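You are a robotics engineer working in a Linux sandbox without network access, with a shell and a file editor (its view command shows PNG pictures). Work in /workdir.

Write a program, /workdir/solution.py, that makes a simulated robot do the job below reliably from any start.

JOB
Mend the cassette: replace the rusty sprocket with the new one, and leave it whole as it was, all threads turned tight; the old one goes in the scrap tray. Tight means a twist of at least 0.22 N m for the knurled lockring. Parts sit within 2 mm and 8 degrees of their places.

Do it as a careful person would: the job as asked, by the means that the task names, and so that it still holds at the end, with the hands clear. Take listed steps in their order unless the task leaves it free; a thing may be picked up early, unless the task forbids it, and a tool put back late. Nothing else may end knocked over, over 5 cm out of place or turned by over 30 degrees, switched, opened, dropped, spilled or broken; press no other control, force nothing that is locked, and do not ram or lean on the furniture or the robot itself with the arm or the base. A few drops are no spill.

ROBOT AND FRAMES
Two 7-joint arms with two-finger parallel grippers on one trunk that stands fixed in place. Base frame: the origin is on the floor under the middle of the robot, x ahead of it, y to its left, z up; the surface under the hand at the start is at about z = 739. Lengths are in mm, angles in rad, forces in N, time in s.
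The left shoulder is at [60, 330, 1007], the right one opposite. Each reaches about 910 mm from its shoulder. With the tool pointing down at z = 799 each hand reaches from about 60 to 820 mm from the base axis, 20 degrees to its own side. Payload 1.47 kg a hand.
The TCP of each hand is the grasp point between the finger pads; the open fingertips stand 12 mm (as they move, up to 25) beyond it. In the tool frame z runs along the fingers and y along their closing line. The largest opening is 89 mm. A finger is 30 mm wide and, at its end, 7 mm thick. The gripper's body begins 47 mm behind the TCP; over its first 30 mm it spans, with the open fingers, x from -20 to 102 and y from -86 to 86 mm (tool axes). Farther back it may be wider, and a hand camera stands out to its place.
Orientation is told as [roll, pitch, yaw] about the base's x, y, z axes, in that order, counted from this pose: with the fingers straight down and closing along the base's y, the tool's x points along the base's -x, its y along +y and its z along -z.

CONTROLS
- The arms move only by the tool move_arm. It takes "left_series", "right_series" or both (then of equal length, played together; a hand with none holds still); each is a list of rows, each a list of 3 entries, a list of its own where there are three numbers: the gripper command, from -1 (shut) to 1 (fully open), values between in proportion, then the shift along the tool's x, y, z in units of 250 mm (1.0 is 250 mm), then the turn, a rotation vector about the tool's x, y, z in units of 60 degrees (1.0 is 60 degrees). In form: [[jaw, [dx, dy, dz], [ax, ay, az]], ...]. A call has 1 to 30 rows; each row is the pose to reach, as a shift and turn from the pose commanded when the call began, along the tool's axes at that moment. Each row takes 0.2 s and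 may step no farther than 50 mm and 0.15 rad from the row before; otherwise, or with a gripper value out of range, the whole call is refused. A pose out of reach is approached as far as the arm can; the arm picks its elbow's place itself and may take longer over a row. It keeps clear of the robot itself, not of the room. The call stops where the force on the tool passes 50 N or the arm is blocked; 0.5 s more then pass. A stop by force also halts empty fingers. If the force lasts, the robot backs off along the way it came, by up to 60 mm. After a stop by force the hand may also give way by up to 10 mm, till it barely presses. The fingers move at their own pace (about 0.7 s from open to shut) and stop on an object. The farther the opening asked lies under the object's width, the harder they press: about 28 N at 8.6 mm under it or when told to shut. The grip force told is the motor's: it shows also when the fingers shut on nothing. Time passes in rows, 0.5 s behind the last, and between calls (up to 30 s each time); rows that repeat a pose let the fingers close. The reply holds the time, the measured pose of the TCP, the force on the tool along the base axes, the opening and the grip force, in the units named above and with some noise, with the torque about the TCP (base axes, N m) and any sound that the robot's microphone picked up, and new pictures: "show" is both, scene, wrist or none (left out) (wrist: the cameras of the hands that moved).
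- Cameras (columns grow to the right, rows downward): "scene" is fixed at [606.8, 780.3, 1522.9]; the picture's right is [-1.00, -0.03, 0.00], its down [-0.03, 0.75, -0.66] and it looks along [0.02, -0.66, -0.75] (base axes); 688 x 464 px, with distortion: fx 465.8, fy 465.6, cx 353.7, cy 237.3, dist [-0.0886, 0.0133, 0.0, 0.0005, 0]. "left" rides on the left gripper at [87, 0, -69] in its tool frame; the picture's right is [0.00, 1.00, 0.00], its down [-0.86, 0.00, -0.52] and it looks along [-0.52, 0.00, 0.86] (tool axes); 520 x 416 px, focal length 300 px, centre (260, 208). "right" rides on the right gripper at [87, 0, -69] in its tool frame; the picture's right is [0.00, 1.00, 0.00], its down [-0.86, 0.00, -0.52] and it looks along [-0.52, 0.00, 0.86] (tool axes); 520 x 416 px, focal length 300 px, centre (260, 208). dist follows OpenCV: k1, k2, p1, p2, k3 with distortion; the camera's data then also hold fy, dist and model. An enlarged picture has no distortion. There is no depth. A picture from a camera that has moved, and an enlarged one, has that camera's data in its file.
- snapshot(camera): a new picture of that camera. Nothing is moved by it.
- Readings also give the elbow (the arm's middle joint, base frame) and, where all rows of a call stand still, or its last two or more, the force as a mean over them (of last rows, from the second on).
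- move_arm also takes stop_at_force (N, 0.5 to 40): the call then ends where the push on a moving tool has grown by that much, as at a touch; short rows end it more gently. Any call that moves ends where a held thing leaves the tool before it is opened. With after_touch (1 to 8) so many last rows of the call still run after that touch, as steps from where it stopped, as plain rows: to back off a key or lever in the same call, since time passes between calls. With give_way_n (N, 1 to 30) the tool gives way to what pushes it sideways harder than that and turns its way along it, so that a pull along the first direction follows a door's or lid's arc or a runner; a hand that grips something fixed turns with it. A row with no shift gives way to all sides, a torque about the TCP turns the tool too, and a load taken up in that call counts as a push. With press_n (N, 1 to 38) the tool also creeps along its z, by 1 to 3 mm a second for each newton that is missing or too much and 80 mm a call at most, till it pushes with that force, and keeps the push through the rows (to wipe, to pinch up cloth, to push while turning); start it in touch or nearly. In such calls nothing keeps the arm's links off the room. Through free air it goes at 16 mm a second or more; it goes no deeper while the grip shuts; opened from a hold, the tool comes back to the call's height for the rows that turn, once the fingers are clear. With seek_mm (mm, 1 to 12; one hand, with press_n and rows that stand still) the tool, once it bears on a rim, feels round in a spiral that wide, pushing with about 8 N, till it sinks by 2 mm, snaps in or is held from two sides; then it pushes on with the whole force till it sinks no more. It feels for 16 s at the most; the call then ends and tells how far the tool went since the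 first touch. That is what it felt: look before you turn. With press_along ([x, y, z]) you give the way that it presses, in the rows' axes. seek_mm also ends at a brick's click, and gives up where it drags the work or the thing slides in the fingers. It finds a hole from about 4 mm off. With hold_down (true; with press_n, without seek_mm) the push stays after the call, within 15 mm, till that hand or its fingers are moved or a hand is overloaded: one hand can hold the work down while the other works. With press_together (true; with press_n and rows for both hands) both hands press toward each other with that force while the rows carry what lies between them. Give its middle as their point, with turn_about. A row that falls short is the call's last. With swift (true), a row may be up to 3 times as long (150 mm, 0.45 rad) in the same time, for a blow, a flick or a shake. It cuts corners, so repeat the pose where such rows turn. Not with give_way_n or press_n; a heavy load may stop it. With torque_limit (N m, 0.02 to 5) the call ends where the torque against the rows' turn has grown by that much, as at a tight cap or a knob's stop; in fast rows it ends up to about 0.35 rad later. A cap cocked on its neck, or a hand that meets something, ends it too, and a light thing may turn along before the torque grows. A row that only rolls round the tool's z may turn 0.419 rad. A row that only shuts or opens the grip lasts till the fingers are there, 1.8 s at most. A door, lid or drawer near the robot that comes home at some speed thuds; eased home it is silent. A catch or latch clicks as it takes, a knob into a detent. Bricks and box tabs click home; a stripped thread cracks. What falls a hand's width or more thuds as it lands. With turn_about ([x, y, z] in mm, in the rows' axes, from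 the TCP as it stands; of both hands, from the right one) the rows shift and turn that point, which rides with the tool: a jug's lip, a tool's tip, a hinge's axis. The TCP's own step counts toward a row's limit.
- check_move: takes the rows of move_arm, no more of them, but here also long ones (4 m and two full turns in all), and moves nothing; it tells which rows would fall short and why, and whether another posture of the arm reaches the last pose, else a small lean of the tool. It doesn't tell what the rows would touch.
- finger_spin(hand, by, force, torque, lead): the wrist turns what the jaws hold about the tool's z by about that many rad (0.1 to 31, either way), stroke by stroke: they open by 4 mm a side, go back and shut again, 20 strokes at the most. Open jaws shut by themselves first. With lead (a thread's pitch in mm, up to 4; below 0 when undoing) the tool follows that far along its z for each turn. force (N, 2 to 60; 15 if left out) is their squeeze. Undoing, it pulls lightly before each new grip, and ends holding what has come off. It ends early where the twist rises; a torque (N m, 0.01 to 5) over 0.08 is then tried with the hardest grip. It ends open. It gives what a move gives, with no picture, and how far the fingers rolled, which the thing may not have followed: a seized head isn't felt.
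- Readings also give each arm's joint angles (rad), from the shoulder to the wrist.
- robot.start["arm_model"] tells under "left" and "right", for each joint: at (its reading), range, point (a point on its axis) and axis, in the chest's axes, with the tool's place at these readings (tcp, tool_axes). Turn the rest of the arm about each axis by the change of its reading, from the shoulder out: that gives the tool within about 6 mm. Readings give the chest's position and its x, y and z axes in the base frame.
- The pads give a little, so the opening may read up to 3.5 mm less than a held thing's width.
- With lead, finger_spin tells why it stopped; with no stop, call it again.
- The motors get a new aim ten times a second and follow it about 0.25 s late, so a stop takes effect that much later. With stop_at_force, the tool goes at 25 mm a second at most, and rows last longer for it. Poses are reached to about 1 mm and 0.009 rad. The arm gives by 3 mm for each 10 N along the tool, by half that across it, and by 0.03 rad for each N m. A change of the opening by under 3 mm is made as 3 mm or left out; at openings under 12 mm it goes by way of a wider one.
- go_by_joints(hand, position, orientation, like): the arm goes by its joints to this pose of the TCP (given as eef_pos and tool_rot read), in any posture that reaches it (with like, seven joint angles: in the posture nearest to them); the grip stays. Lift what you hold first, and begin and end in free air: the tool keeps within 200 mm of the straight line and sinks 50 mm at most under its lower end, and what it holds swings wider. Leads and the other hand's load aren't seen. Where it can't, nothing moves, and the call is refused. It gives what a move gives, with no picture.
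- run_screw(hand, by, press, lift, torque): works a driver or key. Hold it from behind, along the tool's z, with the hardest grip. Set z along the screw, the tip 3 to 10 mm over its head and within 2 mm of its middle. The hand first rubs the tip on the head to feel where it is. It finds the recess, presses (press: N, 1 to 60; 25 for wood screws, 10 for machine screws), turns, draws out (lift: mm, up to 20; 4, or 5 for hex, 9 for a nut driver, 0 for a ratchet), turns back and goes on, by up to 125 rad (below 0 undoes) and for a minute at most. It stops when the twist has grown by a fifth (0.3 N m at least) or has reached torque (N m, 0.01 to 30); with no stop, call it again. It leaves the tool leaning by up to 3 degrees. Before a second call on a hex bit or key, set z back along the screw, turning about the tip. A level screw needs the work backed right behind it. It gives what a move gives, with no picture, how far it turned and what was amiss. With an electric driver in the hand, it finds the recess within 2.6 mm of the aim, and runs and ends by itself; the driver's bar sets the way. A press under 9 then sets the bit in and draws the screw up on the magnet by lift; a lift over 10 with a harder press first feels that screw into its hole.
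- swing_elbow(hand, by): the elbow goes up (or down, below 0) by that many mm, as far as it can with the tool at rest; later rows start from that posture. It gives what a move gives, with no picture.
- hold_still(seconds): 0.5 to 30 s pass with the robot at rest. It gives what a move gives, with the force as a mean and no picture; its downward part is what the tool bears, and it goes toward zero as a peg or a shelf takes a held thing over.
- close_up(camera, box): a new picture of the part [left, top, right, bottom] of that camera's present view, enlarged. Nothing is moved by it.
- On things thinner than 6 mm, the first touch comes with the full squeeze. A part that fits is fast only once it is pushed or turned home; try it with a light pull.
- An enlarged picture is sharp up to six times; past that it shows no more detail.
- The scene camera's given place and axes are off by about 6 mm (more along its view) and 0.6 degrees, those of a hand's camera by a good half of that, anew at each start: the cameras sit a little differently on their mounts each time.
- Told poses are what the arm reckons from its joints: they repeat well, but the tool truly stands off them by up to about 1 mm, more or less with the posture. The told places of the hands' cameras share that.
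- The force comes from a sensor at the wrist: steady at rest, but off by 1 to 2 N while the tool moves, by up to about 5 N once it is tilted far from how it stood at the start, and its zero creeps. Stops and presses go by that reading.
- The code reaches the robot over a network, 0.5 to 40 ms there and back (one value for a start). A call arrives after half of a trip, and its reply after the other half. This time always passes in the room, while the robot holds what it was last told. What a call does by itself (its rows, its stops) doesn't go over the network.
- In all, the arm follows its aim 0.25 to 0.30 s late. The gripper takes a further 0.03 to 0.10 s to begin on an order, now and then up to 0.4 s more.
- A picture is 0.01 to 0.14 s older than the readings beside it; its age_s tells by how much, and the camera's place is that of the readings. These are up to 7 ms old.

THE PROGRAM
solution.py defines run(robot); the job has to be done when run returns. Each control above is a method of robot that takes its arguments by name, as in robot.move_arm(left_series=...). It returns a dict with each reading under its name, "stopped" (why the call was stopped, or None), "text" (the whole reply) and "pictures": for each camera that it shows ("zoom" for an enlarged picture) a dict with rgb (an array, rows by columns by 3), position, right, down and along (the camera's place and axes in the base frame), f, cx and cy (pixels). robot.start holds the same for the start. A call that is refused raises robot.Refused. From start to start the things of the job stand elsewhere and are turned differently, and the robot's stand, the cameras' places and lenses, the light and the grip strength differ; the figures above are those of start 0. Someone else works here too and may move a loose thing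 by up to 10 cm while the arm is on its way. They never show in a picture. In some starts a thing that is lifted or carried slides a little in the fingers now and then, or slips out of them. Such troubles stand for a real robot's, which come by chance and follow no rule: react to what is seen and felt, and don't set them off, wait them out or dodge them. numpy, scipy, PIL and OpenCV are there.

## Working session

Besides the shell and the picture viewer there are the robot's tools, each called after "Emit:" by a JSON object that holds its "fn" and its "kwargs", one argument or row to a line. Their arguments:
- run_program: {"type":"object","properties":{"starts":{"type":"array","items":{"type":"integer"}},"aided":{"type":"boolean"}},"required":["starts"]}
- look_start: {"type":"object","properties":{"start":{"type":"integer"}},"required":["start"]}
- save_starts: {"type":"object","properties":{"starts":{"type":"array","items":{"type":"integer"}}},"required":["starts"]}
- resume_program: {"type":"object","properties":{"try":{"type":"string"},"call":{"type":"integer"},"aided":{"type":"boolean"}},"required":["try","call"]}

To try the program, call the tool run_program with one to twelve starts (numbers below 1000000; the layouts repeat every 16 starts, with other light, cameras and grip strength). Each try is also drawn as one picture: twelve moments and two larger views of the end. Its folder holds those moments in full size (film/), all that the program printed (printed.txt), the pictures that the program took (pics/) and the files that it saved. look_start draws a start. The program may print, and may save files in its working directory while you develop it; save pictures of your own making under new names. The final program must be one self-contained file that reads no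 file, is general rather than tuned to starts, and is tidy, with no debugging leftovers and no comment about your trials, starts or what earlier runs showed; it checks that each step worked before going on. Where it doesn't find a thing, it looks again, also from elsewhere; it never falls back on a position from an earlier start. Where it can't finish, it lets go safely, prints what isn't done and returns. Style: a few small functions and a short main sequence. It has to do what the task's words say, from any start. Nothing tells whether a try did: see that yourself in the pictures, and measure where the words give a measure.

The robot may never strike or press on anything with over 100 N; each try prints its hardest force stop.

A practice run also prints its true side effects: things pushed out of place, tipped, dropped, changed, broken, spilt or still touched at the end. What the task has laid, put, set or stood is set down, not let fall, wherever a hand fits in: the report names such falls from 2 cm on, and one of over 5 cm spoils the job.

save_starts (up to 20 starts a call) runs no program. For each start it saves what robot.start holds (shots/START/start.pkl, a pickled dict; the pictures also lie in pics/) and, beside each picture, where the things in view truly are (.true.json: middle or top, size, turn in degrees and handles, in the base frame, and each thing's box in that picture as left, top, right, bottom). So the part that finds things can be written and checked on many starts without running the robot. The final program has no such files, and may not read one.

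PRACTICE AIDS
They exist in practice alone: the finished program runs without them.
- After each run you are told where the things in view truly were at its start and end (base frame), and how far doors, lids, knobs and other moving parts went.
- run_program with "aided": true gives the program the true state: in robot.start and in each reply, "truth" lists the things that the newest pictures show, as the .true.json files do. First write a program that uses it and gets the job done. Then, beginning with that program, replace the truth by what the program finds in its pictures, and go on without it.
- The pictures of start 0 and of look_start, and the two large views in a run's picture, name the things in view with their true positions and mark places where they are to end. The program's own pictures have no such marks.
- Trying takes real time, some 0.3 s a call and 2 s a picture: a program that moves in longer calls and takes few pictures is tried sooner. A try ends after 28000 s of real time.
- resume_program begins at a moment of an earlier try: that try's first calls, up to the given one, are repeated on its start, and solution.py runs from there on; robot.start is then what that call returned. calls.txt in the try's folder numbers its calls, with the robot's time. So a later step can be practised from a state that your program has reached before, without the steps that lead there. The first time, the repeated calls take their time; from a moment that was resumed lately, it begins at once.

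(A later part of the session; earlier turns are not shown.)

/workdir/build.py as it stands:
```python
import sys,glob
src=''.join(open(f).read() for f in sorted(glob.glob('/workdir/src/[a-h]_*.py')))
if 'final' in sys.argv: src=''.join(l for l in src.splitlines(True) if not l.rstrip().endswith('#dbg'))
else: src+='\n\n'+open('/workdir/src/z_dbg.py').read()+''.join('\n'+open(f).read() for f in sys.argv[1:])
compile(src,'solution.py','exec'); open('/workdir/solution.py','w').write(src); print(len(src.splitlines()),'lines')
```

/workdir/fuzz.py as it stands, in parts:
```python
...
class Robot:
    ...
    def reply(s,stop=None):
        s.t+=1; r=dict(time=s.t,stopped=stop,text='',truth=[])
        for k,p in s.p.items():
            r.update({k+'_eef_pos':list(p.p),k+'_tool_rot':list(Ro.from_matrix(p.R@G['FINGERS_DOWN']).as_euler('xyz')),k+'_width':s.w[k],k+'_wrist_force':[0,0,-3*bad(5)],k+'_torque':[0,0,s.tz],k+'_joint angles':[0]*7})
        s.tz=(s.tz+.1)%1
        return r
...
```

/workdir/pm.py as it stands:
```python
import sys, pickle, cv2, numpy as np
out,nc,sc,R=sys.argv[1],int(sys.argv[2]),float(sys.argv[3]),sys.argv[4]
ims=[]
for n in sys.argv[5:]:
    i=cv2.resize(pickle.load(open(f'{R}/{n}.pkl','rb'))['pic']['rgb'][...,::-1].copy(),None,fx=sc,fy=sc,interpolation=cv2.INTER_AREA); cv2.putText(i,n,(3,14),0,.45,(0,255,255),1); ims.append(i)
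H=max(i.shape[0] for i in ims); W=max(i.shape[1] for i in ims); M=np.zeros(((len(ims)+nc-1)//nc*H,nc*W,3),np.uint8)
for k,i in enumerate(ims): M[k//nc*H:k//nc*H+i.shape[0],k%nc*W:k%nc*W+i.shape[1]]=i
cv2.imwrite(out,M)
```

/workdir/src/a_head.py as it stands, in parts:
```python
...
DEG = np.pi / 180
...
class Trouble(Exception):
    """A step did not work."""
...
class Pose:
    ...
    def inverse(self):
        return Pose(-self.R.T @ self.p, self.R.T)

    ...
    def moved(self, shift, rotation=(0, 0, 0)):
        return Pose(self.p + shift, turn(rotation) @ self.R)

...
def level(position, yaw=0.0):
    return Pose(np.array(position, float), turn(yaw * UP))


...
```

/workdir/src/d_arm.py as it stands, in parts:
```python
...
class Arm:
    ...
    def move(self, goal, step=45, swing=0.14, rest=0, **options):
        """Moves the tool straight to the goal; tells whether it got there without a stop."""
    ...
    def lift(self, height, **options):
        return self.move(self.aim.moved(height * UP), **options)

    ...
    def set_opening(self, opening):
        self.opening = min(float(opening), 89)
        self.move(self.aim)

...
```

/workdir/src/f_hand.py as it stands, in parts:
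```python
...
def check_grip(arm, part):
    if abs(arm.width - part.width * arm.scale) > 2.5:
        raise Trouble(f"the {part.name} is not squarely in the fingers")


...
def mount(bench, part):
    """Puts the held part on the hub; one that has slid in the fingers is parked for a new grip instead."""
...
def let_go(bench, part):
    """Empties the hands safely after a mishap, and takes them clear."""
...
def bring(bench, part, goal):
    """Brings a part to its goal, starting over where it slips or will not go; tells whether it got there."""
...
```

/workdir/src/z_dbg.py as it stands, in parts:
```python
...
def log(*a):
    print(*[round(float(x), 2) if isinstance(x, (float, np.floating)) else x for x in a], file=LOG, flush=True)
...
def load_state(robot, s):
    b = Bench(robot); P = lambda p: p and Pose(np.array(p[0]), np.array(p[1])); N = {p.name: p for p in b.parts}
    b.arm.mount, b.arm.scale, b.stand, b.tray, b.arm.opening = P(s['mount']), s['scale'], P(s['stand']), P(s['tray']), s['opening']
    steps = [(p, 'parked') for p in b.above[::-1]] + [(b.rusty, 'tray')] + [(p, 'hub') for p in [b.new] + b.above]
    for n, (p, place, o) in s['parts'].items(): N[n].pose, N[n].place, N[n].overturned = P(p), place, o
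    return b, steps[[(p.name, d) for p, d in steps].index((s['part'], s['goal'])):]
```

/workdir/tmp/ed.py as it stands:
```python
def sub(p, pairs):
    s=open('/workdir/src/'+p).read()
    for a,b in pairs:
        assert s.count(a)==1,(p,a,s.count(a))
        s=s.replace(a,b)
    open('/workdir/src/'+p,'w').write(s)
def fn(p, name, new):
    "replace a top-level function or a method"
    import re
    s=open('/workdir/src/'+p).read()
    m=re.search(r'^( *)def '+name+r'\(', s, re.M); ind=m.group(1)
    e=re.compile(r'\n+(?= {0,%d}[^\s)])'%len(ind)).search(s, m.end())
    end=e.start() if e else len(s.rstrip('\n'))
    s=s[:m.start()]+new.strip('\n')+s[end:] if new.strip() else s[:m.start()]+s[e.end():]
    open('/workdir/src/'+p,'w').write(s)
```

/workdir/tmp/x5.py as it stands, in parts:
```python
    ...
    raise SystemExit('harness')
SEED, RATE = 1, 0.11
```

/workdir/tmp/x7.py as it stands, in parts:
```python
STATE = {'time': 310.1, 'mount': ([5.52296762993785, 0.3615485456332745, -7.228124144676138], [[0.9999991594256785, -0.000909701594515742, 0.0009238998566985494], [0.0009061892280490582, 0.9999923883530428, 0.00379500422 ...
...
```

```bash
cd /workdir && S='s/Tz=[^ ]* \[[^]]*\]//'; sed "$S" runs/040_start141/log.txt | cut -c1-140; python3 pm.py /tmp/a.png 3 0.9 runs/039_start141 v035 v036 v037; ls runs/040_start141/film
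```

```text
      t=329.3 [566.7 421.4 783.6] yaw=104.5 w=57.2 [-3.2 -0.1  5.7]  {'press_n': 6} 
      t=331.9 [562.8 420.9 786.7] yaw=104.2 w=57.2 [-4.1  0.3  8.5]  {'press_n': 6} 
      t=334.0 [563.  420.9 796.4] yaw=104.2 w=57.2 [-0.2  0.5 -2.9]   
levered -2.6 [-3.7 -0.4 12.7]
      t=336.3 [567.2 420.9 785.4] yaw=104.3 w=57.2 [ 0.5  1.  -0.1]   
      t=337.2 [567.4 420.7 784.6] yaw=104.3 w=64.0 [-0.2  0.1 -0.2]   
      t=338.7 [567.4 420.5 784.7] yaw=104.5 w=57.2 [ 0.   0.1 -0.2]   
      t=340.2 [567.4 420.5 784.6] yaw=104.5 w=57.2 [-3.2 -0.3  5.7]  {'press_n': 6} 
      t=343.3 [574.9 423.2 788.4] yaw=104.4 w=42.8 [ 3.3  1.2 10.8]  {'press_n': 6} 
      t=344.8 [574.8 423.5 794.4] yaw=104.6 w=0.0 [-1.2 -0.2  1.8]   stopped in row 4 : the held thing left the tool
00_0s.png
01_22s.png
02_48s.png
03_67s.png
04_96s.png
05_115s.png
06_148s.png
07_176s.png
08_208s.png
09_243s.png
10_303s.png
11_345s.png
```

View /tmp/a.png

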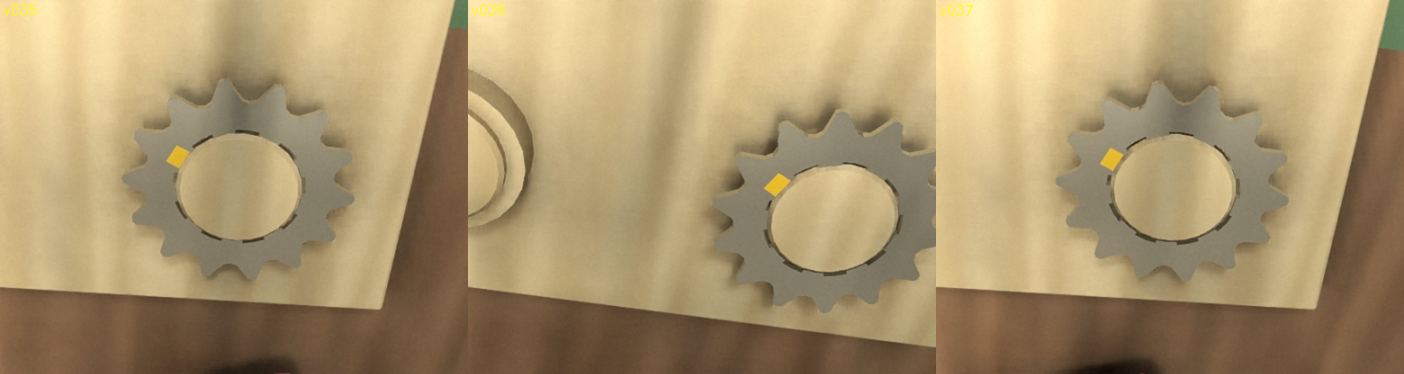

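```bash
cd /workdir && python3 - <<'E'
import sys; sys.path.insert(0,'/workdir/tmp')
from ed import *
fn('f_hand.py','lever_off_peg','''
def lever_off_peg(bench, unloaded):
    """Tips the held sprocket over its peg's shoulder; a straight pull would lift the light board with it."""
    arm, upright = bench.arm, bench.arm.aim
    arm.opening = float(arm.width) - 10     # the full squeeze, yet fingers that slip off cannot sweep the board along
    for side, press in ((1, 6), (-1, 6), (1, 10), (-1, 10)):
        shoulder = level(bench.held.p + (0, 19 * side, 0))
        arm.move(arm.aim, rest=4, press_n=press)
        arm.move(arm.aim @ shoulder.moved(0, (11 * DEG * side, 0, 0)) @ shoulder.inverse(), swing=0.02, press_n=press)
        arm.lift(8 + press, step=3, rest=3)
        log('levered', arm.force[2] - unloaded, arm.pose.p - upright.p, arm.reply['left_grasp_force'])  #dbg
        arm.aim = arm.pose
        check_grip(arm, bench.new)
        if arm.force[2] > unloaded - 1.4:
            return arm.set_opening(0)
        arm.move(upright, step=2, swing=0.04)
    raise Trouble("the new sprocket is stuck on its peg")
''')
E
echo "STATE = $(cat runs/039_start141/state7.txt)" > tmp/x7.py
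cat >> tmp/x7.py <<'F'
def run(robot):
    b, steps = load_state(robot, STATE); arm = b.arm; arm.opening = 0
    b.held = arm.pose.inverse() @ b.new.pose; print(arm.reply['left_grasp_force'])
    try:
        lever_off_peg(b, -0.3); b.new.place = 'astray'; mount(b, b.new)
    except Trouble as t:
        print(t); let_go(b, b.new); print(bring(b, b.new, 'hub'))
    raise SystemExit('harness')
F
python3 build.py tmp/x7.py
```

```text
1305 lines
```

Emit:
{"fn": "resume_program", "kwargs": {
  "try": "039_start141",
  "call": 221
}}

```text
start 141: the program crashed; ended at 407 s after 47 calls; force stops 0; side effects: none; picture: runs/041_start141/film.png
truly, at the start (base frame, mm): riveted sprocket cluster middle [664.0, 94.0, 816.0], turned -81.0 degrees; sixteen tooth sprocket middle [664.0, 94.0, 824.0], turned -81.0 degrees; new sprocket middle [566.0, 422.0, 768.0], turned -31.0 degrees; thirteen tooth sprocket middle [664.0, 94.0, 834.0], turned -81.0 degrees; twelve tooth sprocket middle [664.0, 94.0, 839.0], turned -81.0 degrees; knurled lockring middle [664.0, 94.0, 842.0], turned -120.0 degrees; rusty sprocket middle [664.0, 94.0, 829.0], turned -81.0 degrees; scrap top [717.0, -98.0, 753.0], turned -91.0 degrees; sprocket board middle [628.0, 336.0, 760.0], turned -81.0 degrees; cassette stand middle [664.0, 94.0, 796.0], turned -81.0 degrees
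truly, at the end (base frame, mm): riveted sprocket cluster middle [664.0, 94.0, 816.0], turned -81.0 degrees; sixteen tooth sprocket middle [664.0, 94.0, 824.0], turned -81.0 degrees; spacer ring middle [664.0, 94.0, 827.0], turned -81.0 degrees; new sprocket middle [664.0, 94.0, 829.0], turned -81.0 degrees; spacer ring middle [450.0, -2.0, 751.0], turned -90.0 degrees; thirteen tooth sprocket middle [543.0, -14.0, 753.0], turned -90.0 degrees; twelve tooth sprocket middle [504.0, 72.0, 760.0], turned -90.0 degrees; knurled lockring middle [504.0, 68.0, 754.0], turned -176.0 degrees; rusty sprocket middle [718.0, -99.0, 754.0], turned -34.0 degrees; scrap top [717.0, -98.0, 753.0], turned -91.0 degrees; cassette stand middle [664.0, 94.0, 796.0], turned -81.0 degrees; scrap tray middle [717.0, -98.0, 765.0], turned -91.0 degrees; cassette leaflet middle [919.0, 147.0, 882.0], turned -78.0 degrees; sprocket board middle [628.0, 336.0, 760.0], turned -78.0 degrees
27.4
the part slipped out of the fingers
True
harness
```

```bash
cd /workdir && ./lg 041_start141 120 | grep 'lever\|held\|proud\|grasped'; sed -i 's/SEED, RATE = 1, 0.11/SEED, RATE = 2, 0.09/' tmp/x5.py; python3 build.py tmp/x5.py
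```

```text
levered -2.8 [-3.5 -0.3 13.4] 27.6
grasped new sprocket 59.05 [-0.05 -0.11 16.87] [-0.8  0.1  2.4]
levered -3.1 [-3.02 -1.08 11.69] 27.8
levered -0.3 [ 2.68  0.92 10.99] 27.7
held new sprocket 0.72 [-0.32 -0.23 16.68] [-0.26 -0.12 -0.19] [ 4.41 -0.35 -0.01]
proud new sprocket 0.21
1333 lines
```

Emit:
{"fn": "run_program", "kwargs": {
  "starts": [0,1,2,3,4,5,8,11,12,13,14,15],
  "aided": true
}}

```text
start 0: the program crashed; ended at 1135 s after 683 calls; force stops 0; side effects: none; picture: runs/042_start0/film.png
truly, at the start (base frame, mm): riveted sprocket cluster middle [734.0, 104.0, 805.0], turned -101.0 degrees; sixteen tooth sprocket middle [734.0, 104.0, 813.0], turned -101.0 degrees; new sprocket middle [759.0, 444.0, 756.0], turned -51.0 degrees; thirteen tooth sprocket middle [734.0, 104.0, 822.0], turned -101.0 degrees; twelve tooth sprocket middle [734.0, 104.0, 827.0], turned -101.0 degrees; knurled lockring middle [734.0, 104.0, 831.0], turned -54.0 degrees; rusty sprocket middle [734.0, 104.0, 817.0], turned -101.0 degrees; scrap top [658.0, -85.0, 743.0], turned -103.0 degrees; scrap tray middle [658.0, -85.0, 754.0], turned -103.0 degrees
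truly, at the end (base frame, mm): riveted sprocket cluster middle [734.0, 104.0, 805.0], turned -101.0 degrees; sixteen tooth sprocket middle [734.0, 104.0, 813.0], turned -101.0 degrees; new sprocket middle [734.0, 104.0, 817.0], turned -101.0 degrees; thirteen tooth sprocket middle [734.0, 104.0, 822.0], turned -102.0 degrees; twelve tooth sprocket middle [734.0, 104.0, 827.0], turned -102.0 degrees; knurled lockring middle [734.0, 104.0, 829.0], turned 169.0 degrees; rusty sprocket middle [659.0, -84.0, 744.0], turned -35.0 degrees; scrap top [658.0, -85.0, 743.0], turned -103.0 degrees; cassette stand middle [734.0, 104.0, 785.0], turned -101.0 degrees; scrap tray middle [658.0, -85.0, 754.0], turned -103.0 degrees; sprocket board middle [797.0, 345.0, 748.0], turned -102.0 degrees; cassette leaflet middle [959.0, 60.0, 871.0], turned -105.0 degrees
Mishap with the 12 tooth sprocket: dropped.
Mishap with the upper spacer: the part slipped out of the fingers.
Mishap with the lower spacer: dropped.
Mishap with the lower spacer: dropped.
Mishap with the new sprocket: dropped.
Mishap with the new sprocket: the new sprocket is not squarely in the fingers.
Mishap with the new sprocket: the part slipped out of the fingers.
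Mishap with the new sprocket: the fingers do not get round the new sprocket.
Mishap with the lower spacer: dropped.
Mishap with the lower spacer: the part slipped out of the fingers.
The cassette is mended and tight.
harness

start 1: the program crashed; ended at 674 s after 461 calls; force stops 0; side effects: none; picture: runs/042_start1/film.png
truly, at the start (base frame, mm): riveted sprocket cluster middle [694.0, 75.0, 798.0], turned -99.0 degrees; sixteen tooth sprocket middle [694.0, 75.0, 806.0], turned -99.0 degrees; new sprocket middle [709.0, 406.0, 748.0], turned -49.0 degrees; thirteen tooth sprocket middle [694.0, 75.0, 816.0], turned -99.0 degrees; twelve tooth sprocket middle [694.0, 75.0, 821.0], turned -99.0 degrees; knurled lockring middle [694.0, 75.0, 824.0], turned 157.0 degrees; rusty sprocket middle [694.0, 75.0, 811.0], turned -99.0 degrees; scrap top [638.0, -166.0, 734.0], turned -123.0 degrees; scrap tray middle [638.0, -166.0, 744.0], turned -123.0 degrees; cassette stand middle [694.0, 75.0, 777.0], turned -99.0 degrees; sprocket board middle [737.0, 316.0, 740.0], turned -99.0 degrees
truly, at the end (base frame, mm): riveted sprocket cluster middle [694.0, 75.0, 798.0], turned -99.0 degrees; sixteen tooth sprocket middle [694.0, 75.0, 806.0], turned -99.0 degrees; new sprocket middle [694.0, 75.0, 811.0], turned -99.0 degrees; thirteen tooth sprocket middle [694.0, 75.0, 816.0], turned -99.0 degrees; twelve tooth sprocket middle [694.0, 75.0, 821.0], turned -100.0 degrees; knurled lockring middle [694.0, 75.0, 824.0], turned -166.0 degrees; rusty sprocket middle [641.0, -166.0, 735.0], turned -41.0 degrees; scrap top [638.0, -166.0, 734.0], turned -123.0 degrees; cassette stand middle [694.0, 75.0, 777.0], turned -99.0 degrees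; sprocket board middle [737.0, 316.0, 740.0], turned -99.0 degrees; cassette leaflet middle [900.0, 26.0, 863.0], turned -100.0 degrees; scrap tray middle [638.0, -166.0, 744.0], turned -123.0 degrees
Mishap with the upper spacer: dropped.
Mishap with the upper spacer: dropped.
The cassette is mended and tight.
harness

start 2: the program crashed; ended at 705 s after 467 calls; force stops 0; side effects: none; picture: runs/042_start2/film.png
truly, at the start (base frame, mm): riveted sprocket cluster middle [667.0, 125.0, 803.0], turned -98.0 degrees; sixteen tooth sprocket middle [667.0, 125.0, 810.0], turned -98.0 degrees; new sprocket middle [676.0, 458.0, 754.0], turned -48.0 degrees; thirteen tooth sprocket middle [667.0, 125.0, 820.0], turned -98.0 degrees; twelve tooth sprocket middle [667.0, 125.0, 824.0], turned -98.0 degrees; knurled lockring middle [667.0, 125.0, 828.0], turned 162.0 degrees; rusty sprocket middle [667.0, 125.0, 815.0], turned -98.0 degrees; scrap top [636.0, -117.0, 741.0], turned -97.0 degrees; scrap tray middle [636.0, -117.0, 751.0], turned -97.0 degrees; cassette stand middle [667.0, 125.0, 783.0], turned -98.0 degrees; club jersey middle [708.0, -376.0, 773.0], its own corners (two of the hem, then the upper outer ends) [[629.0, -360.0, 739.0], [706.0, -353.0, 739.0], [709.0, -476.0, 738.0], [659.0, -295.0, 740.0]], the middle of its top edge [791.0, -441.0, 739.0], 17% lying open
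truly, at the end (base frame, mm): riveted sprocket cluster middle [667.0, 125.0, 803.0], turned -98.0 degrees; sixteen tooth sprocket middle [667.0, 125.0, 810.0], turned -98.0 degrees; new sprocket middle [667.0, 125.0, 815.0], turned -98.0 degrees; thirteen tooth sprocket middle [667.0, 125.0, 820.0], turned -98.0 degrees; twelve tooth sprocket middle [667.0, 125.0, 824.0], turned -100.0 degrees; knurled lockring middle [667.0, 125.0, 827.0], turned -53.0 degrees; rusty sprocket middle [638.0, -118.0, 742.0], turned -38.0 degrees; scrap top [636.0, -117.0, 741.0], turned -97.0 degrees; cassette stand middle [667.0, 125.0, 783.0], turned -98.0 degrees; sprocket board middle [709.0, 367.0, 747.0], turned -99.0 degrees; scrap tray middle [636.0, -117.0, 751.0], turned -97.0 degrees; cassette leaflet middle [919.0, 91.0, 870.0], turned -109.0 degrees
Mishap with the 12 tooth sprocket: dropped.
Mishap with the new sprocket: dropped.
The cassette is mended and tight.
harness

start 3: the program crashed; ended at 1121 s after 603 calls; force stops 0; side effects: none; picture: runs/042_start3/film.png
truly, at the start (base frame, mm): riveted sprocket cluster middle [687.0, 69.0, 803.0], turned -101.0 degrees; sixteen tooth sprocket middle [688.0, 69.0, 811.0], turned -101.0 degrees; new sprocket middle [716.0, 410.0, 753.0], turned -51.0 degrees; thirteen tooth sprocket middle [688.0, 69.0, 821.0], turned -101.0 degrees; twelve tooth sprocket middle [688.0, 69.0, 826.0], turned -101.0 degrees; knurled lockring middle [687.0, 69.0, 829.0], turned -101.0 degrees; rusty sprocket middle [688.0, 69.0, 816.0], turned -101.0 degrees; scrap top [670.0, -109.0, 738.0], turned -127.0 degrees; scrap tray middle [670.0, -109.0, 748.0], turned -127.0 degrees; red towel middle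 [799.0, 608.0, 750.0], its own corners [[825.0, 544.0, 735.0], [893.0, 607.0, 735.0], [716.0, 652.0, 735.0], [705.0, 491.0, 735.0]], 35% lying open
truly, at the end (base frame, mm): riveted sprocket cluster middle [688.0, 69.0, 803.0], turned -101.0 degrees; sixteen tooth sprocket middle [688.0, 69.0, 811.0], turned -101.0 degrees; new sprocket middle [688.0, 69.0, 816.0], turned -101.0 degrees; thirteen tooth sprocket middle [687.0, 69.0, 821.0], turned -101.0 degrees; twelve tooth sprocket middle [688.0, 69.0, 826.0], turned -102.0 degrees; knurled lockring middle [688.0, 69.0, 829.0], turned 66.0 degrees; rusty sprocket middle [716.0, -33.0, 746.0], turned -120.0 degrees; scrap top [679.0, -96.0, 743.0], turned -126.0 degrees; cassette stand middle [688.0, 69.0, 782.0], turned -101.0 degrees; scrap tray middle [679.0, -97.0, 754.0], turned -126.0 degrees; sprocket board middle [740.0, 309.0, 745.0], turned -101.0 degrees; cassette leaflet middle [964.0, 21.0, 867.0], turned -108.0 degrees
Mishap with the rusty sprocket: dropped.
Mishap with the rusty sprocket: the fingers do not get round the rusty sprocket.
Mishap with the rusty sprocket: dropped.
Mishap with the rusty sprocket: something is in the way to the rusty sprocket.
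Mishap with the rusty sprocket: something is in the way to the rusty sprocket.
Mishap with the rusty sprocket: something is in the way to the rusty sprocket.
Mishap with the rusty sprocket: something is in the way to the rusty sprocket.
Mishap with the rusty sprocket: the rusty sprocket is not squarely in the fingers.
Mishap with the rusty sprocket: the rusty sprocket is nowhere to be seen.
Mishap with the rusty sprocket: the rusty sprocket is nowhere to be seen.
Not done; out of place: rusty sprocket.
harness

start 4: the program crashed; ended at 1101 s after 710 calls; force stops 0; side effects: none; picture: runs/042_start4/film.png
truly, at the start (base frame, mm): riveted sprocket cluster middle [635.0, 166.0, 798.0], turned -81.0 degrees; sixteen tooth sprocket middle [635.0, 166.0, 806.0], turned -81.0 degrees; new sprocket middle [537.0, 495.0, 749.0], turned -31.0 degrees; thirteen tooth sprocket middle [635.0, 166.0, 815.0], turned -81.0 degrees; twelve tooth sprocket middle [635.0, 166.0, 820.0], turned -81.0 degrees; knurled lockring middle [635.0, 166.0, 823.0], turned 91.0 degrees; rusty sprocket middle [635.0, 166.0, 810.0], turned -81.0 degrees; scrap top [628.0, -45.0, 736.0], turned -60.0 degrees; sprocket board middle [600.0, 409.0, 741.0], turned -81.0 degrees; scrap tray middle [628.0, -45.0, 748.0], turned -60.0 degrees; cassette stand middle [635.0, 166.0, 778.0], turned -81.0 degrees
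truly, at the end (base frame, mm): riveted sprocket cluster middle [634.0, 167.0, 798.0], turned -81.0 degrees; sixteen tooth sprocket middle [635.0, 166.0, 806.0], turned -81.0 degrees; new sprocket middle [635.0, 166.0, 810.0], turned -81.0 degrees; thirteen tooth sprocket middle [635.0, 166.0, 815.0], turned -80.0 degrees; twelve tooth sprocket middle [635.0, 166.0, 820.0], turned -82.0 degrees; knurled lockring middle [635.0, 166.0, 822.0], turned 95.0 degrees; rusty sprocket middle [627.0, -45.0, 737.0], turned -34.0 degrees; scrap top [628.0, -45.0, 736.0], turned -60.0 degrees; cassette stand middle [635.0, 166.0, 778.0], turned -81.0 degrees; sprocket board middle [600.0, 408.0, 741.0], turned -81.0 degrees; cassette leaflet middle [864.0, 253.0, 865.0], turned -87.0 degrees; scrap tray middle [628.0, -45.0, 748.0], turned -60.0 degrees
Mishap with the lockring: dropped.
Mishap with the lockring: the part slipped out of the fingers.
Mishap with the lockring: dropped.
Mishap with the upper spacer: the part slipped out of the fingers.
Mishap with the upper spacer: dropped.
Mishap with the 13 tooth sprocket: dropped.
Mishap with the 13 tooth sprocket: dropped.
Mishap with the lower spacer: dropped.
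Mishap with the lower spacer: the lower spacer is not squarely in the fingers.
Mishap with the 13 tooth sprocket: dropped.
The cassette is mended and tight.
harness

start 5: the program crashed; ended at 865 s after 465 calls; force stops 0; side effects: wc sprocket is still touched; picture: runs/042_start5/film.png
truly, at the start (base frame, mm): riveted sprocket cluster middle [681.0, 86.0, 811.0], turned -82.0 degrees; sixteen tooth sprocket middle [681.0, 86.0, 820.0], turned -82.0 degrees; new sprocket middle [594.0, 415.0, 761.0], turned -32.0 degrees; thirteen tooth sprocket middle [681.0, 86.0, 829.0], turned -82.0 degrees; spacer ring middle [681.0, 86.0, 832.0], turned -82.0 degrees; twelve tooth sprocket middle [681.0, 86.0, 834.0], turned -82.0 degrees; knurled lockring middle [681.0, 86.0, 838.0], turned -114.0 degrees; rusty sprocket middle [681.0, 86.0, 824.0], turned -82.0 degrees; scrap top [749.0, -67.0, 746.0], turned -79.0 degrees; sprocket board middle [652.0, 329.0, 753.0], turned -82.0 degrees; cassette stand middle [681.0, 86.0, 790.0], turned -82.0 degrees
truly, at the end (base frame, mm): riveted sprocket cluster middle [681.0, 86.0, 811.0], turned -82.0 degrees; sixteen tooth sprocket middle [681.0, 86.0, 820.0], turned -82.0 degrees; spacer ring middle [681.0, 86.0, 822.0], turned -82.0 degrees; new sprocket middle [743.0, 222.0, 753.0], turned -48.0 degrees; spacer ring middle [466.0, 3.0, 744.0], turned -90.0 degrees; thirteen tooth sprocket middle [519.0, 76.0, 747.0], turned -90.0 degrees; spacer ring middle [519.0, 77.0, 744.0], turned -89.0 degrees; twelve tooth sprocket middle [555.0, -12.0, 753.0], turned -90.0 degrees; knurled lockring middle [555.0, -16.0, 748.0], turned 167.0 degrees; rusty sprocket middle [747.0, -68.0,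 747.0], turned -30.0 degrees; scrap top [749.0, -67.0, 746.0], turned -79.0 degrees; cassette stand middle [681.0, 86.0, 790.0], turned -82.0 degrees; sprocket board middle [673.0, 347.0, 753.0], turned -75.0 degrees; cassette leaflet middle [956.0, 160.0, 875.0], turned -78.0 degrees; scrap tray middle [749.0, -67.0, 757.0], turned -79.0 degrees; red towel middle [610.0, 631.0, 759.0], its own corners [[655.0, 579.0, 744.0], [698.0, 662.0, 744.0], [517.0, 646.0, 744.0], [559.0, 490.0, 744.0]], 35% lying open
Mishap with the lockring: dropped.
Mishap with the lockring: dropped.
Mishap with the 12 tooth sprocket: dropped.
Mishap with the new sprocket: dropped.
Mishap with the new sprocket: the part slipped out of the fingers.
Mishap with the new sprocket: the new sprocket is not squarely in the fingers.
Mishap with the new sprocket: the new sprocket is not squarely in the fingers.
Mishap with the new sprocket: the new sprocket is not squarely in the fingers.
Mishap with the new sprocket: the new sprocket is not squarely in the fingers.
Mishap with the new sprocket: the new sprocket is not squarely in the fingers.
over
harness

start 8: the program crashed; ended at 859 s after 519 calls; force stops 0; side effects: none; picture: runs/042_start8/film.png
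truly, at the start (base frame, mm): riveted sprocket cluster middle [709.0, 121.0, 798.0], turned -78.0 degrees; sixteen tooth sprocket middle [709.0, 121.0, 806.0], turned -78.0 degrees; new sprocket middle [604.0, 437.0, 750.0], turned -28.0 degrees; thirteen tooth sprocket middle [709.0, 121.0, 816.0], turned -78.0 degrees; twelve tooth sprocket middle [709.0, 121.0, 820.0], turned -78.0 degrees; knurled lockring middle [709.0, 121.0, 824.0], turned -125.0 degrees; rusty sprocket middle [709.0, 121.0, 811.0], turned -78.0 degrees; scrap top [754.0, -95.0, 735.0], turned -49.0 degrees; scrap tray middle [754.0, -95.0, 745.0], turned -49.0 degrees; sprocket board middle [664.0, 362.0, 742.0], turned -78.0 degrees; cassette stand middle [709.0, 121.0, 777.0], turned -78.0 degrees
truly, at the end (base frame, mm): riveted sprocket cluster middle [709.0, 121.0, 798.0], turned -78.0 degrees; sixteen tooth sprocket middle [709.0, 121.0, 806.0], turned -78.0 degrees; new sprocket middle [709.0, 121.0, 811.0], turned -78.0 degrees; thirteen tooth sprocket middle [709.0, 121.0, 815.0], turned -79.0 degrees; twelve tooth sprocket middle [709.0, 121.0, 820.0], turned -79.0 degrees; knurled lockring middle [709.0, 121.0, 823.0], turned -164.0 degrees; rusty sprocket middle [754.0, -134.0, 736.0], turned -13.0 degrees; scrap top [754.0, -95.0, 735.0], turned -49.0 degrees; cassette stand middle [709.0, 121.0, 777.0], turned -78.0 degrees; sprocket board middle [664.0, 362.0, 742.0], turned -78.0 degrees; scrap tray middle [754.0, -95.0, 745.0], turned -49.0 degrees; cassette leaflet middle [995.0, 149.0, 864.0], turned -84.0 degrees
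Mishap with the lockring: dropped.
Mishap with the upper spacer: dropped.
Mishap with the upper spacer: the part slipped out of the fingers.
Mishap with the 13 tooth sprocket: the part slipped out of the fingers.
Mishap with the lower spacer: the part slipped out of the fingers.
Mishap with the rusty sprocket: dropped.
The cassette is mended and tight.
harness

start 11: the program crashed; ended at 1069 s after 661 calls; force stops 0; side effects: none; picture: runs/042_start11/film.png
truly, at the start (base frame, mm): riveted sprocket cluster middle [721.0, 91.0, 796.0], turned -94.0 degrees; sixteen tooth sprocket middle [721.0, 91.0, 804.0], turned -94.0 degrees; new sprocket middle [705.0, 427.0, 749.0], turned -44.0 degrees; thirteen tooth sprocket middle [721.0, 91.0, 813.0], turned -94.0 degrees; twelve tooth sprocket middle [721.0, 91.0, 818.0], turned -94.0 degrees; knurled lockring middle [721.0, 91.0, 821.0], turned 19.0 degrees; rusty sprocket middle [721.0, 91.0, 809.0], turned -94.0 degrees; scrap top [700.0, -80.0, 735.0], turned -96.0 degrees; scrap tray middle [700.0, -80.0, 745.0], turned -96.0 degrees; cassette stand middle [721.0, 91.0, 776.0], turned -94.0 degrees
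truly, at the end (base frame, mm): riveted sprocket cluster middle [721.0, 91.0, 796.0], turned -94.0 degrees; sixteen tooth sprocket middle [721.0, 91.0, 804.0], turned -94.0 degrees; new sprocket middle [721.0, 91.0, 809.0], turned -94.0 degrees; thirteen tooth sprocket middle [721.0, 91.0, 813.0], turned -93.0 degrees; twelve tooth sprocket middle [721.0, 91.0, 818.0], turned -95.0 degrees; knurled lockring middle [721.0, 91.0, 821.0], turned 43.0 degrees; rusty sprocket middle [699.0, -81.0, 736.0], turned -33.0 degrees; scrap top [701.0, -80.0, 735.0], turned -96.0 degrees; cassette stand middle [721.0, 91.0, 776.0], turned -94.0 degrees; sprocket board middle [742.0, 335.0, 741.0], turned -94.0 degrees; scrap tray middle [701.0, -80.0, 745.0], turned -96.0 degrees; cassette leaflet middle [962.0, 47.0, 864.0], turned -87.0 degrees
Mishap with the 12 tooth sprocket: dropped.
Mishap with the 12 tooth sprocket: dropped.
Mishap with the new sprocket: dropped.
Mishap with the lockring: dropped.
Mishap with the lockring: dropped.
The cassette is mended and tight.
harness

start 12: the program crashed; ended at 977 s after 642 calls; force stops 0; side effects: none; picture: runs/042_start12/film.png
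truly, at the start (base frame, mm): riveted sprocket cluster middle [689.0, 109.0, 796.0], turned -84.0 degrees; sixteen tooth sprocket middle [689.0, 109.0, 804.0], turned -84.0 degrees; new sprocket middle [610.0, 440.0, 750.0], turned -34.0 degrees; thirteen tooth sprocket middle [689.0, 109.0, 813.0], turned -84.0 degrees; twelve tooth sprocket middle [689.0, 109.0, 818.0], turned -84.0 degrees; knurled lockring middle [689.0, 109.0, 820.0], turned -84.0 degrees; rusty sprocket middle [689.0, 109.0, 808.0], turned -84.0 degrees; scrap top [678.0, -76.0, 736.0], turned -76.0 degrees; sprocket board middle [667.0, 353.0, 742.0], turned -84.0 degrees; cassette stand middle [689.0, 109.0, 776.0], turned -84.0 degrees; scrap tray middle [678.0, -76.0, 747.0], turned -76.0 degrees
truly, at the end (base frame, mm): riveted sprocket cluster middle [689.0, 109.0, 796.0], turned -84.0 degrees; sixteen tooth sprocket middle [689.0, 109.0, 804.0], turned -84.0 degrees; new sprocket middle [689.0, 109.0, 808.0], turned -84.0 degrees; thirteen tooth sprocket middle [689.0, 109.0, 813.0], turned -84.0 degrees; twelve tooth sprocket middle [689.0, 109.0, 818.0], turned -85.0 degrees; knurled lockring middle [689.0, 109.0, 820.0], turned -122.0 degrees; rusty sprocket middle [679.0, -76.0, 737.0], turned -33.0 degrees; scrap top [678.0, -76.0, 736.0], turned -76.0 degrees; cassette stand middle [689.0, 109.0, 776.0], turned -84.0 degrees; sprocket board middle [665.0, 353.0, 742.0], turned -84.0 degrees; scrap tray middle [678.0, -76.0, 747.0], turned -76.0 degrees; cassette leaflet middle [938.0, 108.0, 864.0], turned -90.0 degrees
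Mishap with the lockring: dropped.
Mishap with the lockring: the lockring is stuck.
Mishap with the lockring: dropped.
Mishap with the 12 tooth sprocket: dropped.
Mishap with the upper spacer: dropped.
Mishap with the upper spacer: dropped.
The cassette is mended and tight.
harness

start 13: the program crashed; ended at 834 s after 549 calls; force stops 0; side effects: none; picture: runs/042_start13/film.png
truly, at the start (base frame, mm): riveted sprocket cluster middle [664.0, 94.0, 816.0], turned -81.0 degrees; sixteen tooth sprocket middle [664.0, 94.0, 824.0], turned -81.0 degrees; new sprocket middle [566.0, 422.0, 768.0], turned -31.0 degrees; thirteen tooth sprocket middle [664.0, 94.0, 834.0], turned -81.0 degrees; twelve tooth sprocket middle [664.0, 94.0, 839.0], turned -81.0 degrees; knurled lockring middle [664.0, 94.0, 842.0], turned -120.0 degrees; rusty sprocket middle [664.0, 94.0, 829.0], turned -81.0 degrees; scrap top [717.0, -98.0, 753.0], turned -91.0 degrees; scrap tray middle [717.0, -98.0, 765.0], turned -91.0 degrees; cassette stand middle [664.0, 94.0, 796.0], turned -81.0 degrees
truly, at the end (base frame, mm): riveted sprocket cluster middle [664.0, 94.0, 816.0], turned -81.0 degrees; sixteen tooth sprocket middle [664.0, 94.0, 824.0], turned -81.0 degrees; new sprocket middle [664.0, 94.0, 829.0], turned -81.0 degrees; thirteen tooth sprocket middle [664.0, 94.0, 834.0], turned -81.0 degrees; twelve tooth sprocket middle [664.0, 94.0, 838.0], turned -81.0 degrees; knurled lockring middle [664.0, 94.0, 841.0], turned -12.0 degrees; rusty sprocket middle [717.0, -100.0, 754.0], turned -35.0 degrees; cassette stand middle [664.0, 94.0, 796.0], turned -81.0 degrees; sprocket board middle [624.0, 336.0, 760.0], turned -78.0 degrees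; scrap tray middle [717.0, -99.0, 765.0], turned -91.0 degrees; cassette leaflet middle [919.0, 147.0, 882.0], turned -78.0 degrees
Mishap with the lower spacer: dropped.
Mishap with the new sprocket: the part slipped out of the fingers.
Mishap with the 13 tooth sprocket: dropped.
Mishap with the 13 tooth sprocket: dropped.
The cassette is mended and tight.
harness

start 14: the program crashed; ended at 812 s after 549 calls; force stops 0; side effects: none; picture: runs/042_start14/film.png
truly, at the start (base frame, mm): riveted sprocket cluster middle [586.0, 100.0, 808.0], turned -87.0 degrees; sixteen tooth sprocket middle [586.0, 100.0, 816.0], turned -87.0 degrees; new sprocket middle [530.0, 431.0, 760.0], turned -37.0 degrees; thirteen tooth sprocket middle [586.0, 100.0, 825.0], turned -87.0 degrees; spacer ring middle [586.0, 100.0, 827.0], turned -87.0 degrees; twelve tooth sprocket middle [586.0, 100.0, 829.0], turned -87.0 degrees; knurled lockring middle [586.0, 100.0, 832.0], turned -87.0 degrees; rusty sprocket middle [586.0, 100.0, 820.0], turned -87.0 degrees; scrap top [558.0, -123.0, 747.0], turned -98.0 degrees; sprocket board middle [578.0, 344.0, 752.0], turned -87.0 degrees; scrap tray middle [558.0, -123.0, 759.0], turned -98.0 degrees; cassette stand middle [586.0, 100.0, 788.0], turned -87.0 degrees; club jersey middle [725.0, -384.0, 778.0], its own corners (two of the hem, then the upper outer ends) [[645.0, -383.0, 745.0], [720.0, -361.0, 744.0], [747.0, -481.0, 744.0], [661.0, -314.0, 746.0]], the middle of its top edge [820.0, -431.0, 744.0], 17% lying open; cassette leaflet middle [864.0, 132.0, 876.0], turned -91.0 degrees
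truly, at the end (base frame, mm): riveted sprocket cluster middle [586.0, 100.0, 808.0], turned -87.0 degrees; sixteen tooth sprocket middle [586.0, 100.0, 816.0], turned -87.0 degrees; new sprocket middle [586.0, 100.0, 820.0], turned -87.0 degrees; thirteen tooth sprocket middle [586.0, 100.0, 825.0], turned -87.0 degrees; twelve tooth sprocket middle [586.0, 100.0, 829.0], turned -88.0 degrees; knurled lockring middle [586.0, 100.0, 832.0], turned -171.0 degrees; rusty sprocket middle [557.0, -123.0, 748.0], turned -42.0 degrees; scrap top [558.0, -123.0, 747.0], turned -98.0 degrees; cassette stand middle [586.0, 100.0, 788.0], turned -87.0 degrees; sprocket board middle [578.0, 345.0, 752.0], turned -87.0 degrees; scrap tray middle [558.0, -123.0, 759.0], turned -98.0 degrees; cassette leaflet middle [864.0, 132.0, 876.0], turned -91.0 degrees
Mishap with the 12 tooth sprocket: dropped.
Mishap with the lower spacer: dropped.
Mishap with the lower spacer: dropped.
Mishap with the lower spacer: dropped.
The cassette is mended and tight.
harness

start 15: the program crashed; ended at 1211 s after 789 calls; force stops 1, the hardest at 50 N; side effects: none; picture: runs/042_start15/film.png
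truly, at the start (base frame, mm): riveted sprocket cluster middle [645.0, 159.0, 814.0], turned -77.0 degrees; sixteen tooth sprocket middle [645.0, 159.0, 822.0], turned -77.0 degrees; new sprocket middle [528.0, 472.0, 766.0], turned -27.0 degrees; thirteen tooth sprocket middle [645.0, 159.0, 832.0], turned -77.0 degrees; twelve tooth sprocket middle [645.0, 159.0, 837.0], turned -77.0 degrees; knurled lockring middle [645.0, 159.0, 840.0], turned 95.0 degrees; rusty sprocket middle [645.0, 159.0, 827.0], turned -77.0 degrees; scrap top [720.0, -75.0, 752.0], turned -62.0 degrees; sprocket board middle [593.0, 399.0, 758.0], turned -77.0 degrees; cassette stand middle [645.0, 159.0, 794.0], turned -77.0 degrees; red towel middle [524.0, 696.0, 764.0], its own corners [[574.0, 648.0, 749.0], [609.0, 734.0, 749.0], [430.0, 702.0, 749.0], [486.0, 551.0, 749.0]], 35% lying open
truly, at the end (base frame, mm): riveted sprocket cluster middle [646.0, 159.0, 814.0], turned -76.0 degrees; sixteen tooth sprocket middle [646.0, 159.0, 822.0], turned -76.0 degrees; new sprocket middle [646.0, 159.0, 827.0], turned -76.0 degrees; thirteen tooth sprocket middle [646.0, 159.0, 832.0], turned -76.0 degrees; twelve tooth sprocket middle [646.0, 159.0, 837.0], turned -78.0 degrees; knurled lockring middle [646.0, 159.0, 839.0], turned 24.0 degrees; rusty sprocket middle [720.0, -75.0, 753.0], turned -9.0 degrees; scrap top [720.0, -75.0, 752.0], turned -62.0 degrees; cassette stand middle [646.0, 159.0, 794.0], turned -77.0 degrees; sprocket board middle [593.0, 399.0, 758.0], turned -77.0 degrees; cassette leaflet middle [905.0, 180.0, 881.0], turned -65.0 degrees; scrap tray middle [720.0, -75.0, 764.0], turned -62.0 degrees
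Mishap with the lockring: dropped.
Mishap with the 13 tooth sprocket: dropped.
Mishap with the lower spacer: the part slipped out of the fingers.
Mishap with the lower spacer: the hand struck something.
Mishap with the new sprocket: the part slipped out of the fingers.
Mishap with the lower spacer: dropped.
Mishap with the lower spacer: the part slipped out of the fingers.
Mishap with the lower spacer: dropped.
Mishap with the lower spacer: dropped.
Mishap with the 12 tooth sprocket: dropped.
The cassette is mended and tight.
harness
```

```bash
cd /workdir && S='s/Tz=[^ ]* \[[^]]*\]//'; ./lg 042_start5 140 | grep -v '^scan\|^   mark\|^   groo\|^spot' | awk '/MISHAP new sprocket dropped/,0' | grep -v '^STATE'; echo; grep -B9 -A1 'struck' runs/042_start15/log.txt | sed "$S" | cut -c1-160
```

```text
MISHAP new sprocket dropped
TRUTH [(([653.0, 186.0, 752.0], -68.0, 17), array([-103.,  -14.,    9.]))]
sight new sprocket 0.2 [658.54 117.33 774.55] [-11.65  -9.98  22.66] -8.75 43.33 -0.14 True [0.18 0.2 ]
sight new sprocket 0.73 [652.53 185.51 750.94] [-0.55 -0.05 -7.87] 7.94 16.41 0.06 True [0.73 0.6 ]
plan -0.29 -69.68 16.41 0.0
depth [-0.02  0.66 -1.41]
MISHAP new sprocket the part slipped out of the fingers
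TRUTH [(([673.0, 192.0, 752.0], -65.0, 17), array([-106.,    7.,    9.]))]
sight new sprocket 0.81 [672.68 191.23 750.73] [20.15  5.72 -0.21] -66.28 16.57 0.08 True [0.81 0.76]
sight new sprocket 0.82 [672.73 191.55 750.91] [0.06 0.32 0.18] -66.25 16.67 0.06 True [0.82 0.74]
plan -0.86 -87.83 16.67 0.0
depth [ 0.48 -0.08 -1.16]
MISHAP new sprocket the new sprocket is not squarely in the fingers
TRUTH [(([687.0, 193.0, 752.0], -64.0, 16), array([-105.,   21.,    9.]))]
sight new sprocket 0.81 [685.46 192.19 750.4 ] [12.73  0.64 -0.51] -65.66 15.66 0.06 True [0.81 0.74]
sight new sprocket 0.82 [685.35 192.1  750.23] [-0.12 -0.09 -0.17] -65.69 15.62 0.06 True [0.82 0.74]
plan -1.65 -65.69 15.62 0.0
depth [ 0.09  0.01 -0.93]
MISHAP new sprocket the new sprocket is not squarely in the fingers
TRUTH [(([706.0, 199.0, 752.0], -61.0, 15), array([-109.,   40.,    9.]))]
sight new sprocket 0.82 [705.19 198.08 749.69] [19.84  5.98 -0.54] -62.37 15.06 0.06 True [0.82 0.75]
sight new sprocket 0.83 [704.84 198.04 749.74] [-0.35 -0.05  0.05] -62.35 15.05 0.06 True [0.83 0.75]
plan -1.61 117.65 15.05 0.0
depth [ 0.12 -0.04 -0.75]
MISHAP new sprocket the new sprocket is not squarely in the fingers
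TRUTH [(([726.0, 210.0, 753.0], -55.0, 0), array([-117.,   61.,   10.]))]
sight new sprocket 0.85 [725.19 209.19 749.81] [20.35 11.15  0.07] -56.68 15.48 0.04 True [0.85 0.77]
sight new sprocket 0.84 [725.04 209.2  750.15] [-0.16  0.01  0.34] -56.7 15.57 0.06 True [0.84 0.75]
plan -2.25 101.58 15.57 0.0
depth [-0.13 -0.03 -1.08]
MISHAP new sprocket the new sprocket is not squarely in the fingers
TRUTH [(([730.0, 210.0, 752.0], -55.0, 5), array([-116.,   65.,    9.]))]
sight new sprocket 0.85 [724.63 208.93 749.84] [-0.41 -0.26 -0.31] -55.22 15.35 0.05 True [0.85 0.76]
plan -2.92 124.78 15.35 0.0
depth [ 0.83  0.49 -0.79]
MISHAP new sprocket the new sprocket is not squarely in the fingers
TRUTH [(([743.0, 222.0, 753.0], -48.0, 15), array([-127.,   80.,   10.]))]

      t=485.6 [649.4 156.9 909.2] yaw=112.5 w=44.4 [ 0.5 -0.1  0. ]   
      t=486.4 [649.3 157.  909.3] yaw=112.4 w=44.4 [ 0.1 -0.1 -0.1]  {'stop_at_force': 4} 
      t=488.7 [646.9 159.2 864.7] yaw=112.4 w=44.4 [ 0.8 -0.2  0.4]  {'stop_at_force': 4} 
      t=489.8 [646.8 159.2 864.5] yaw=112.4 w=44.4 [ 0.6 -0.2  0.3]   
      t=492.6 [646.3 159.2 853.7] yaw=112.4 w=44.4 [ 0.4 -0.1 -0.1]  {'stop_at_force': 3} 
depth [-0.03 -0.57 -3.5 ]
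      t=494.0 [646.3 159.5 854.6] yaw=112.5 w=38.8 [-0.5 -0.4  0.6]   
grasped lower spacer 40.56 [-0.23 -0.05 21.34] [-0.5 -0.4  0.6]
      t=494.9 [646.  158.7 858.6] yaw=112.4 w=32.9 [-3.7 -0.2  5.8]  {'stop_at_force': 10} stopped in row 2 : the force on the tool passed its limit at 50 N (th
MISHAP lower spacer the hand struck something
STATE 11 lower spacer astray -> parked t=494.9
```

```bash
cd /workdir && ./lg 042_start3 125 | grep -v '^scan\|^   mark\|^   groo\|^spot' | awk '/MISHAP rusty sprocket dropped/,/nowhere/' | grep -v '^STATE' | awk '!/^sight/ || $4>0.4' | head -48; grep -n 'STATE 1[0-3] ' runs/042_start5/log.txt
```

```text
MISHAP rusty sprocket dropped
TRUTH [(([712.0, -1.0, 753.0], -122.0, 0), array([64., 37., 18.]))]
sight rusty sprocket 0.47 [712.22  -0.95 750.83] [ 29.03 -30.82   7.15] 6.84 0.82 0.36 True [0.47 0.44]
sight rusty sprocket 0.72 [711.72  -0.71 750.73] [-0.11  0.53  0.13] 6.85 0.88 0.37 True [0.72 0.59]
plan -0.46 103.28 8.59 0.15
depth [-0.06 -0.13  5.72]
MISHAP rusty sprocket the fingers do not get round the rusty sprocket
TRUTH [(([712.0, -1.0, 753.0], -122.0, 0), array([64., 37., 18.]))]
sight rusty sprocket 0.84 [711.71  -0.49 750.74] [-0.    0.23  0.01] -121.76 0.86 0.37 True [0.84 0.59]
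plan -1.26 103.24 8.59 0.15
depth [ 0.19  0.28 -4.19]
grasped rusty sprocket 59.47 [-13.75   0.21  17.1 ] [ 0.9 -0.1  1.3]
DROP [ 68.  38. 144.]
MISHAP rusty sprocket dropped
TRUTH [(([708.0, -22.0, 746.0], -126.0, 22), array([86., 38., 11.]))]
sight rusty sprocket 0.58 [707.83 -21.   743.32] [ -1.97 -27.48  -0.37] 5.44 22.24 0.33 True [0.58 0.51]
sight rusty sprocket 0.82 [708.04 -21.25 744.69] [ 0.2  -0.25  1.37] -122.49 23.12 0.34 True [0.82 0.59]
plan -1.03 99.22 10.65 0.5
MISHAP rusty sprocket something is in the way to the rusty sprocket
TRUTH [(([708.0, -22.0, 746.0], -126.0, 22), array([86., 38., 11.]))]
sight rusty sprocket 0.65 [708.03 -21.43 744.15] [-0.01 -0.18 -0.54] 5.57 22.25 0.33 True [0.65 0.61]
plan -1.81 99.71 10.28 0.5
MISHAP rusty sprocket something is in the way to the rusty sprocket
TRUTH [(([708.0, -22.0, 746.0], -126.0, 22), array([86., 38., 11.]))]
sight rusty sprocket 0.65 [707.96 -21.48 744.04] [-0.06 -0.05 -0.11] 5.56 22.46 0.33 True [0.65 0.61]
plan -2.71 99.25 11.24 0.5
MISHAP rusty sprocket something is in the way to the rusty sprocket
TRUTH [(([708.0, -22.0, 746.0], -126.0, 22), array([86., 38., 11.]))]
sight rusty sprocket 0.65 [707.73 -21.   744.27] [-0.23  0.48  0.23] 5.19 18.35 0.33 True [0.65 0.61]
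plan -3.4 99.98 12.89 0.5
MISHAP rusty sprocket something is in the way to the rusty sprocket
TRUTH [(([708.0, -22.0, 746.0], -126.0, 22), array([86., 38., 11.]))]
sight rusty sprocket 0.65 [707.75 -20.98 744.72] [0.02 0.02 0.45] 4.86 16.24 0.34 True [0.65 0.61]
plan -3.83 144.85 17.61 0.3
depth [-0.53 -0.    1.56]
MISHAP rusty sprocket the rusty sprocket is not squarely in the fingers
TRUTH [(([708.0, -33.0, 744.0], -131.0, 18), array([96., 40.,  9.]))]
MISHAP rusty sprocket the rusty sprocket is nowhere to be seen
358:STATE 10 lower spacer hub -> parked t=469.7
389:STATE 11 rusty sprocket hub -> tray t=496.7
417:STATE 12 new sprocket peg -> hub t=528.1
438:STATE 13 new sprocket astray -> hub t=552.0
```

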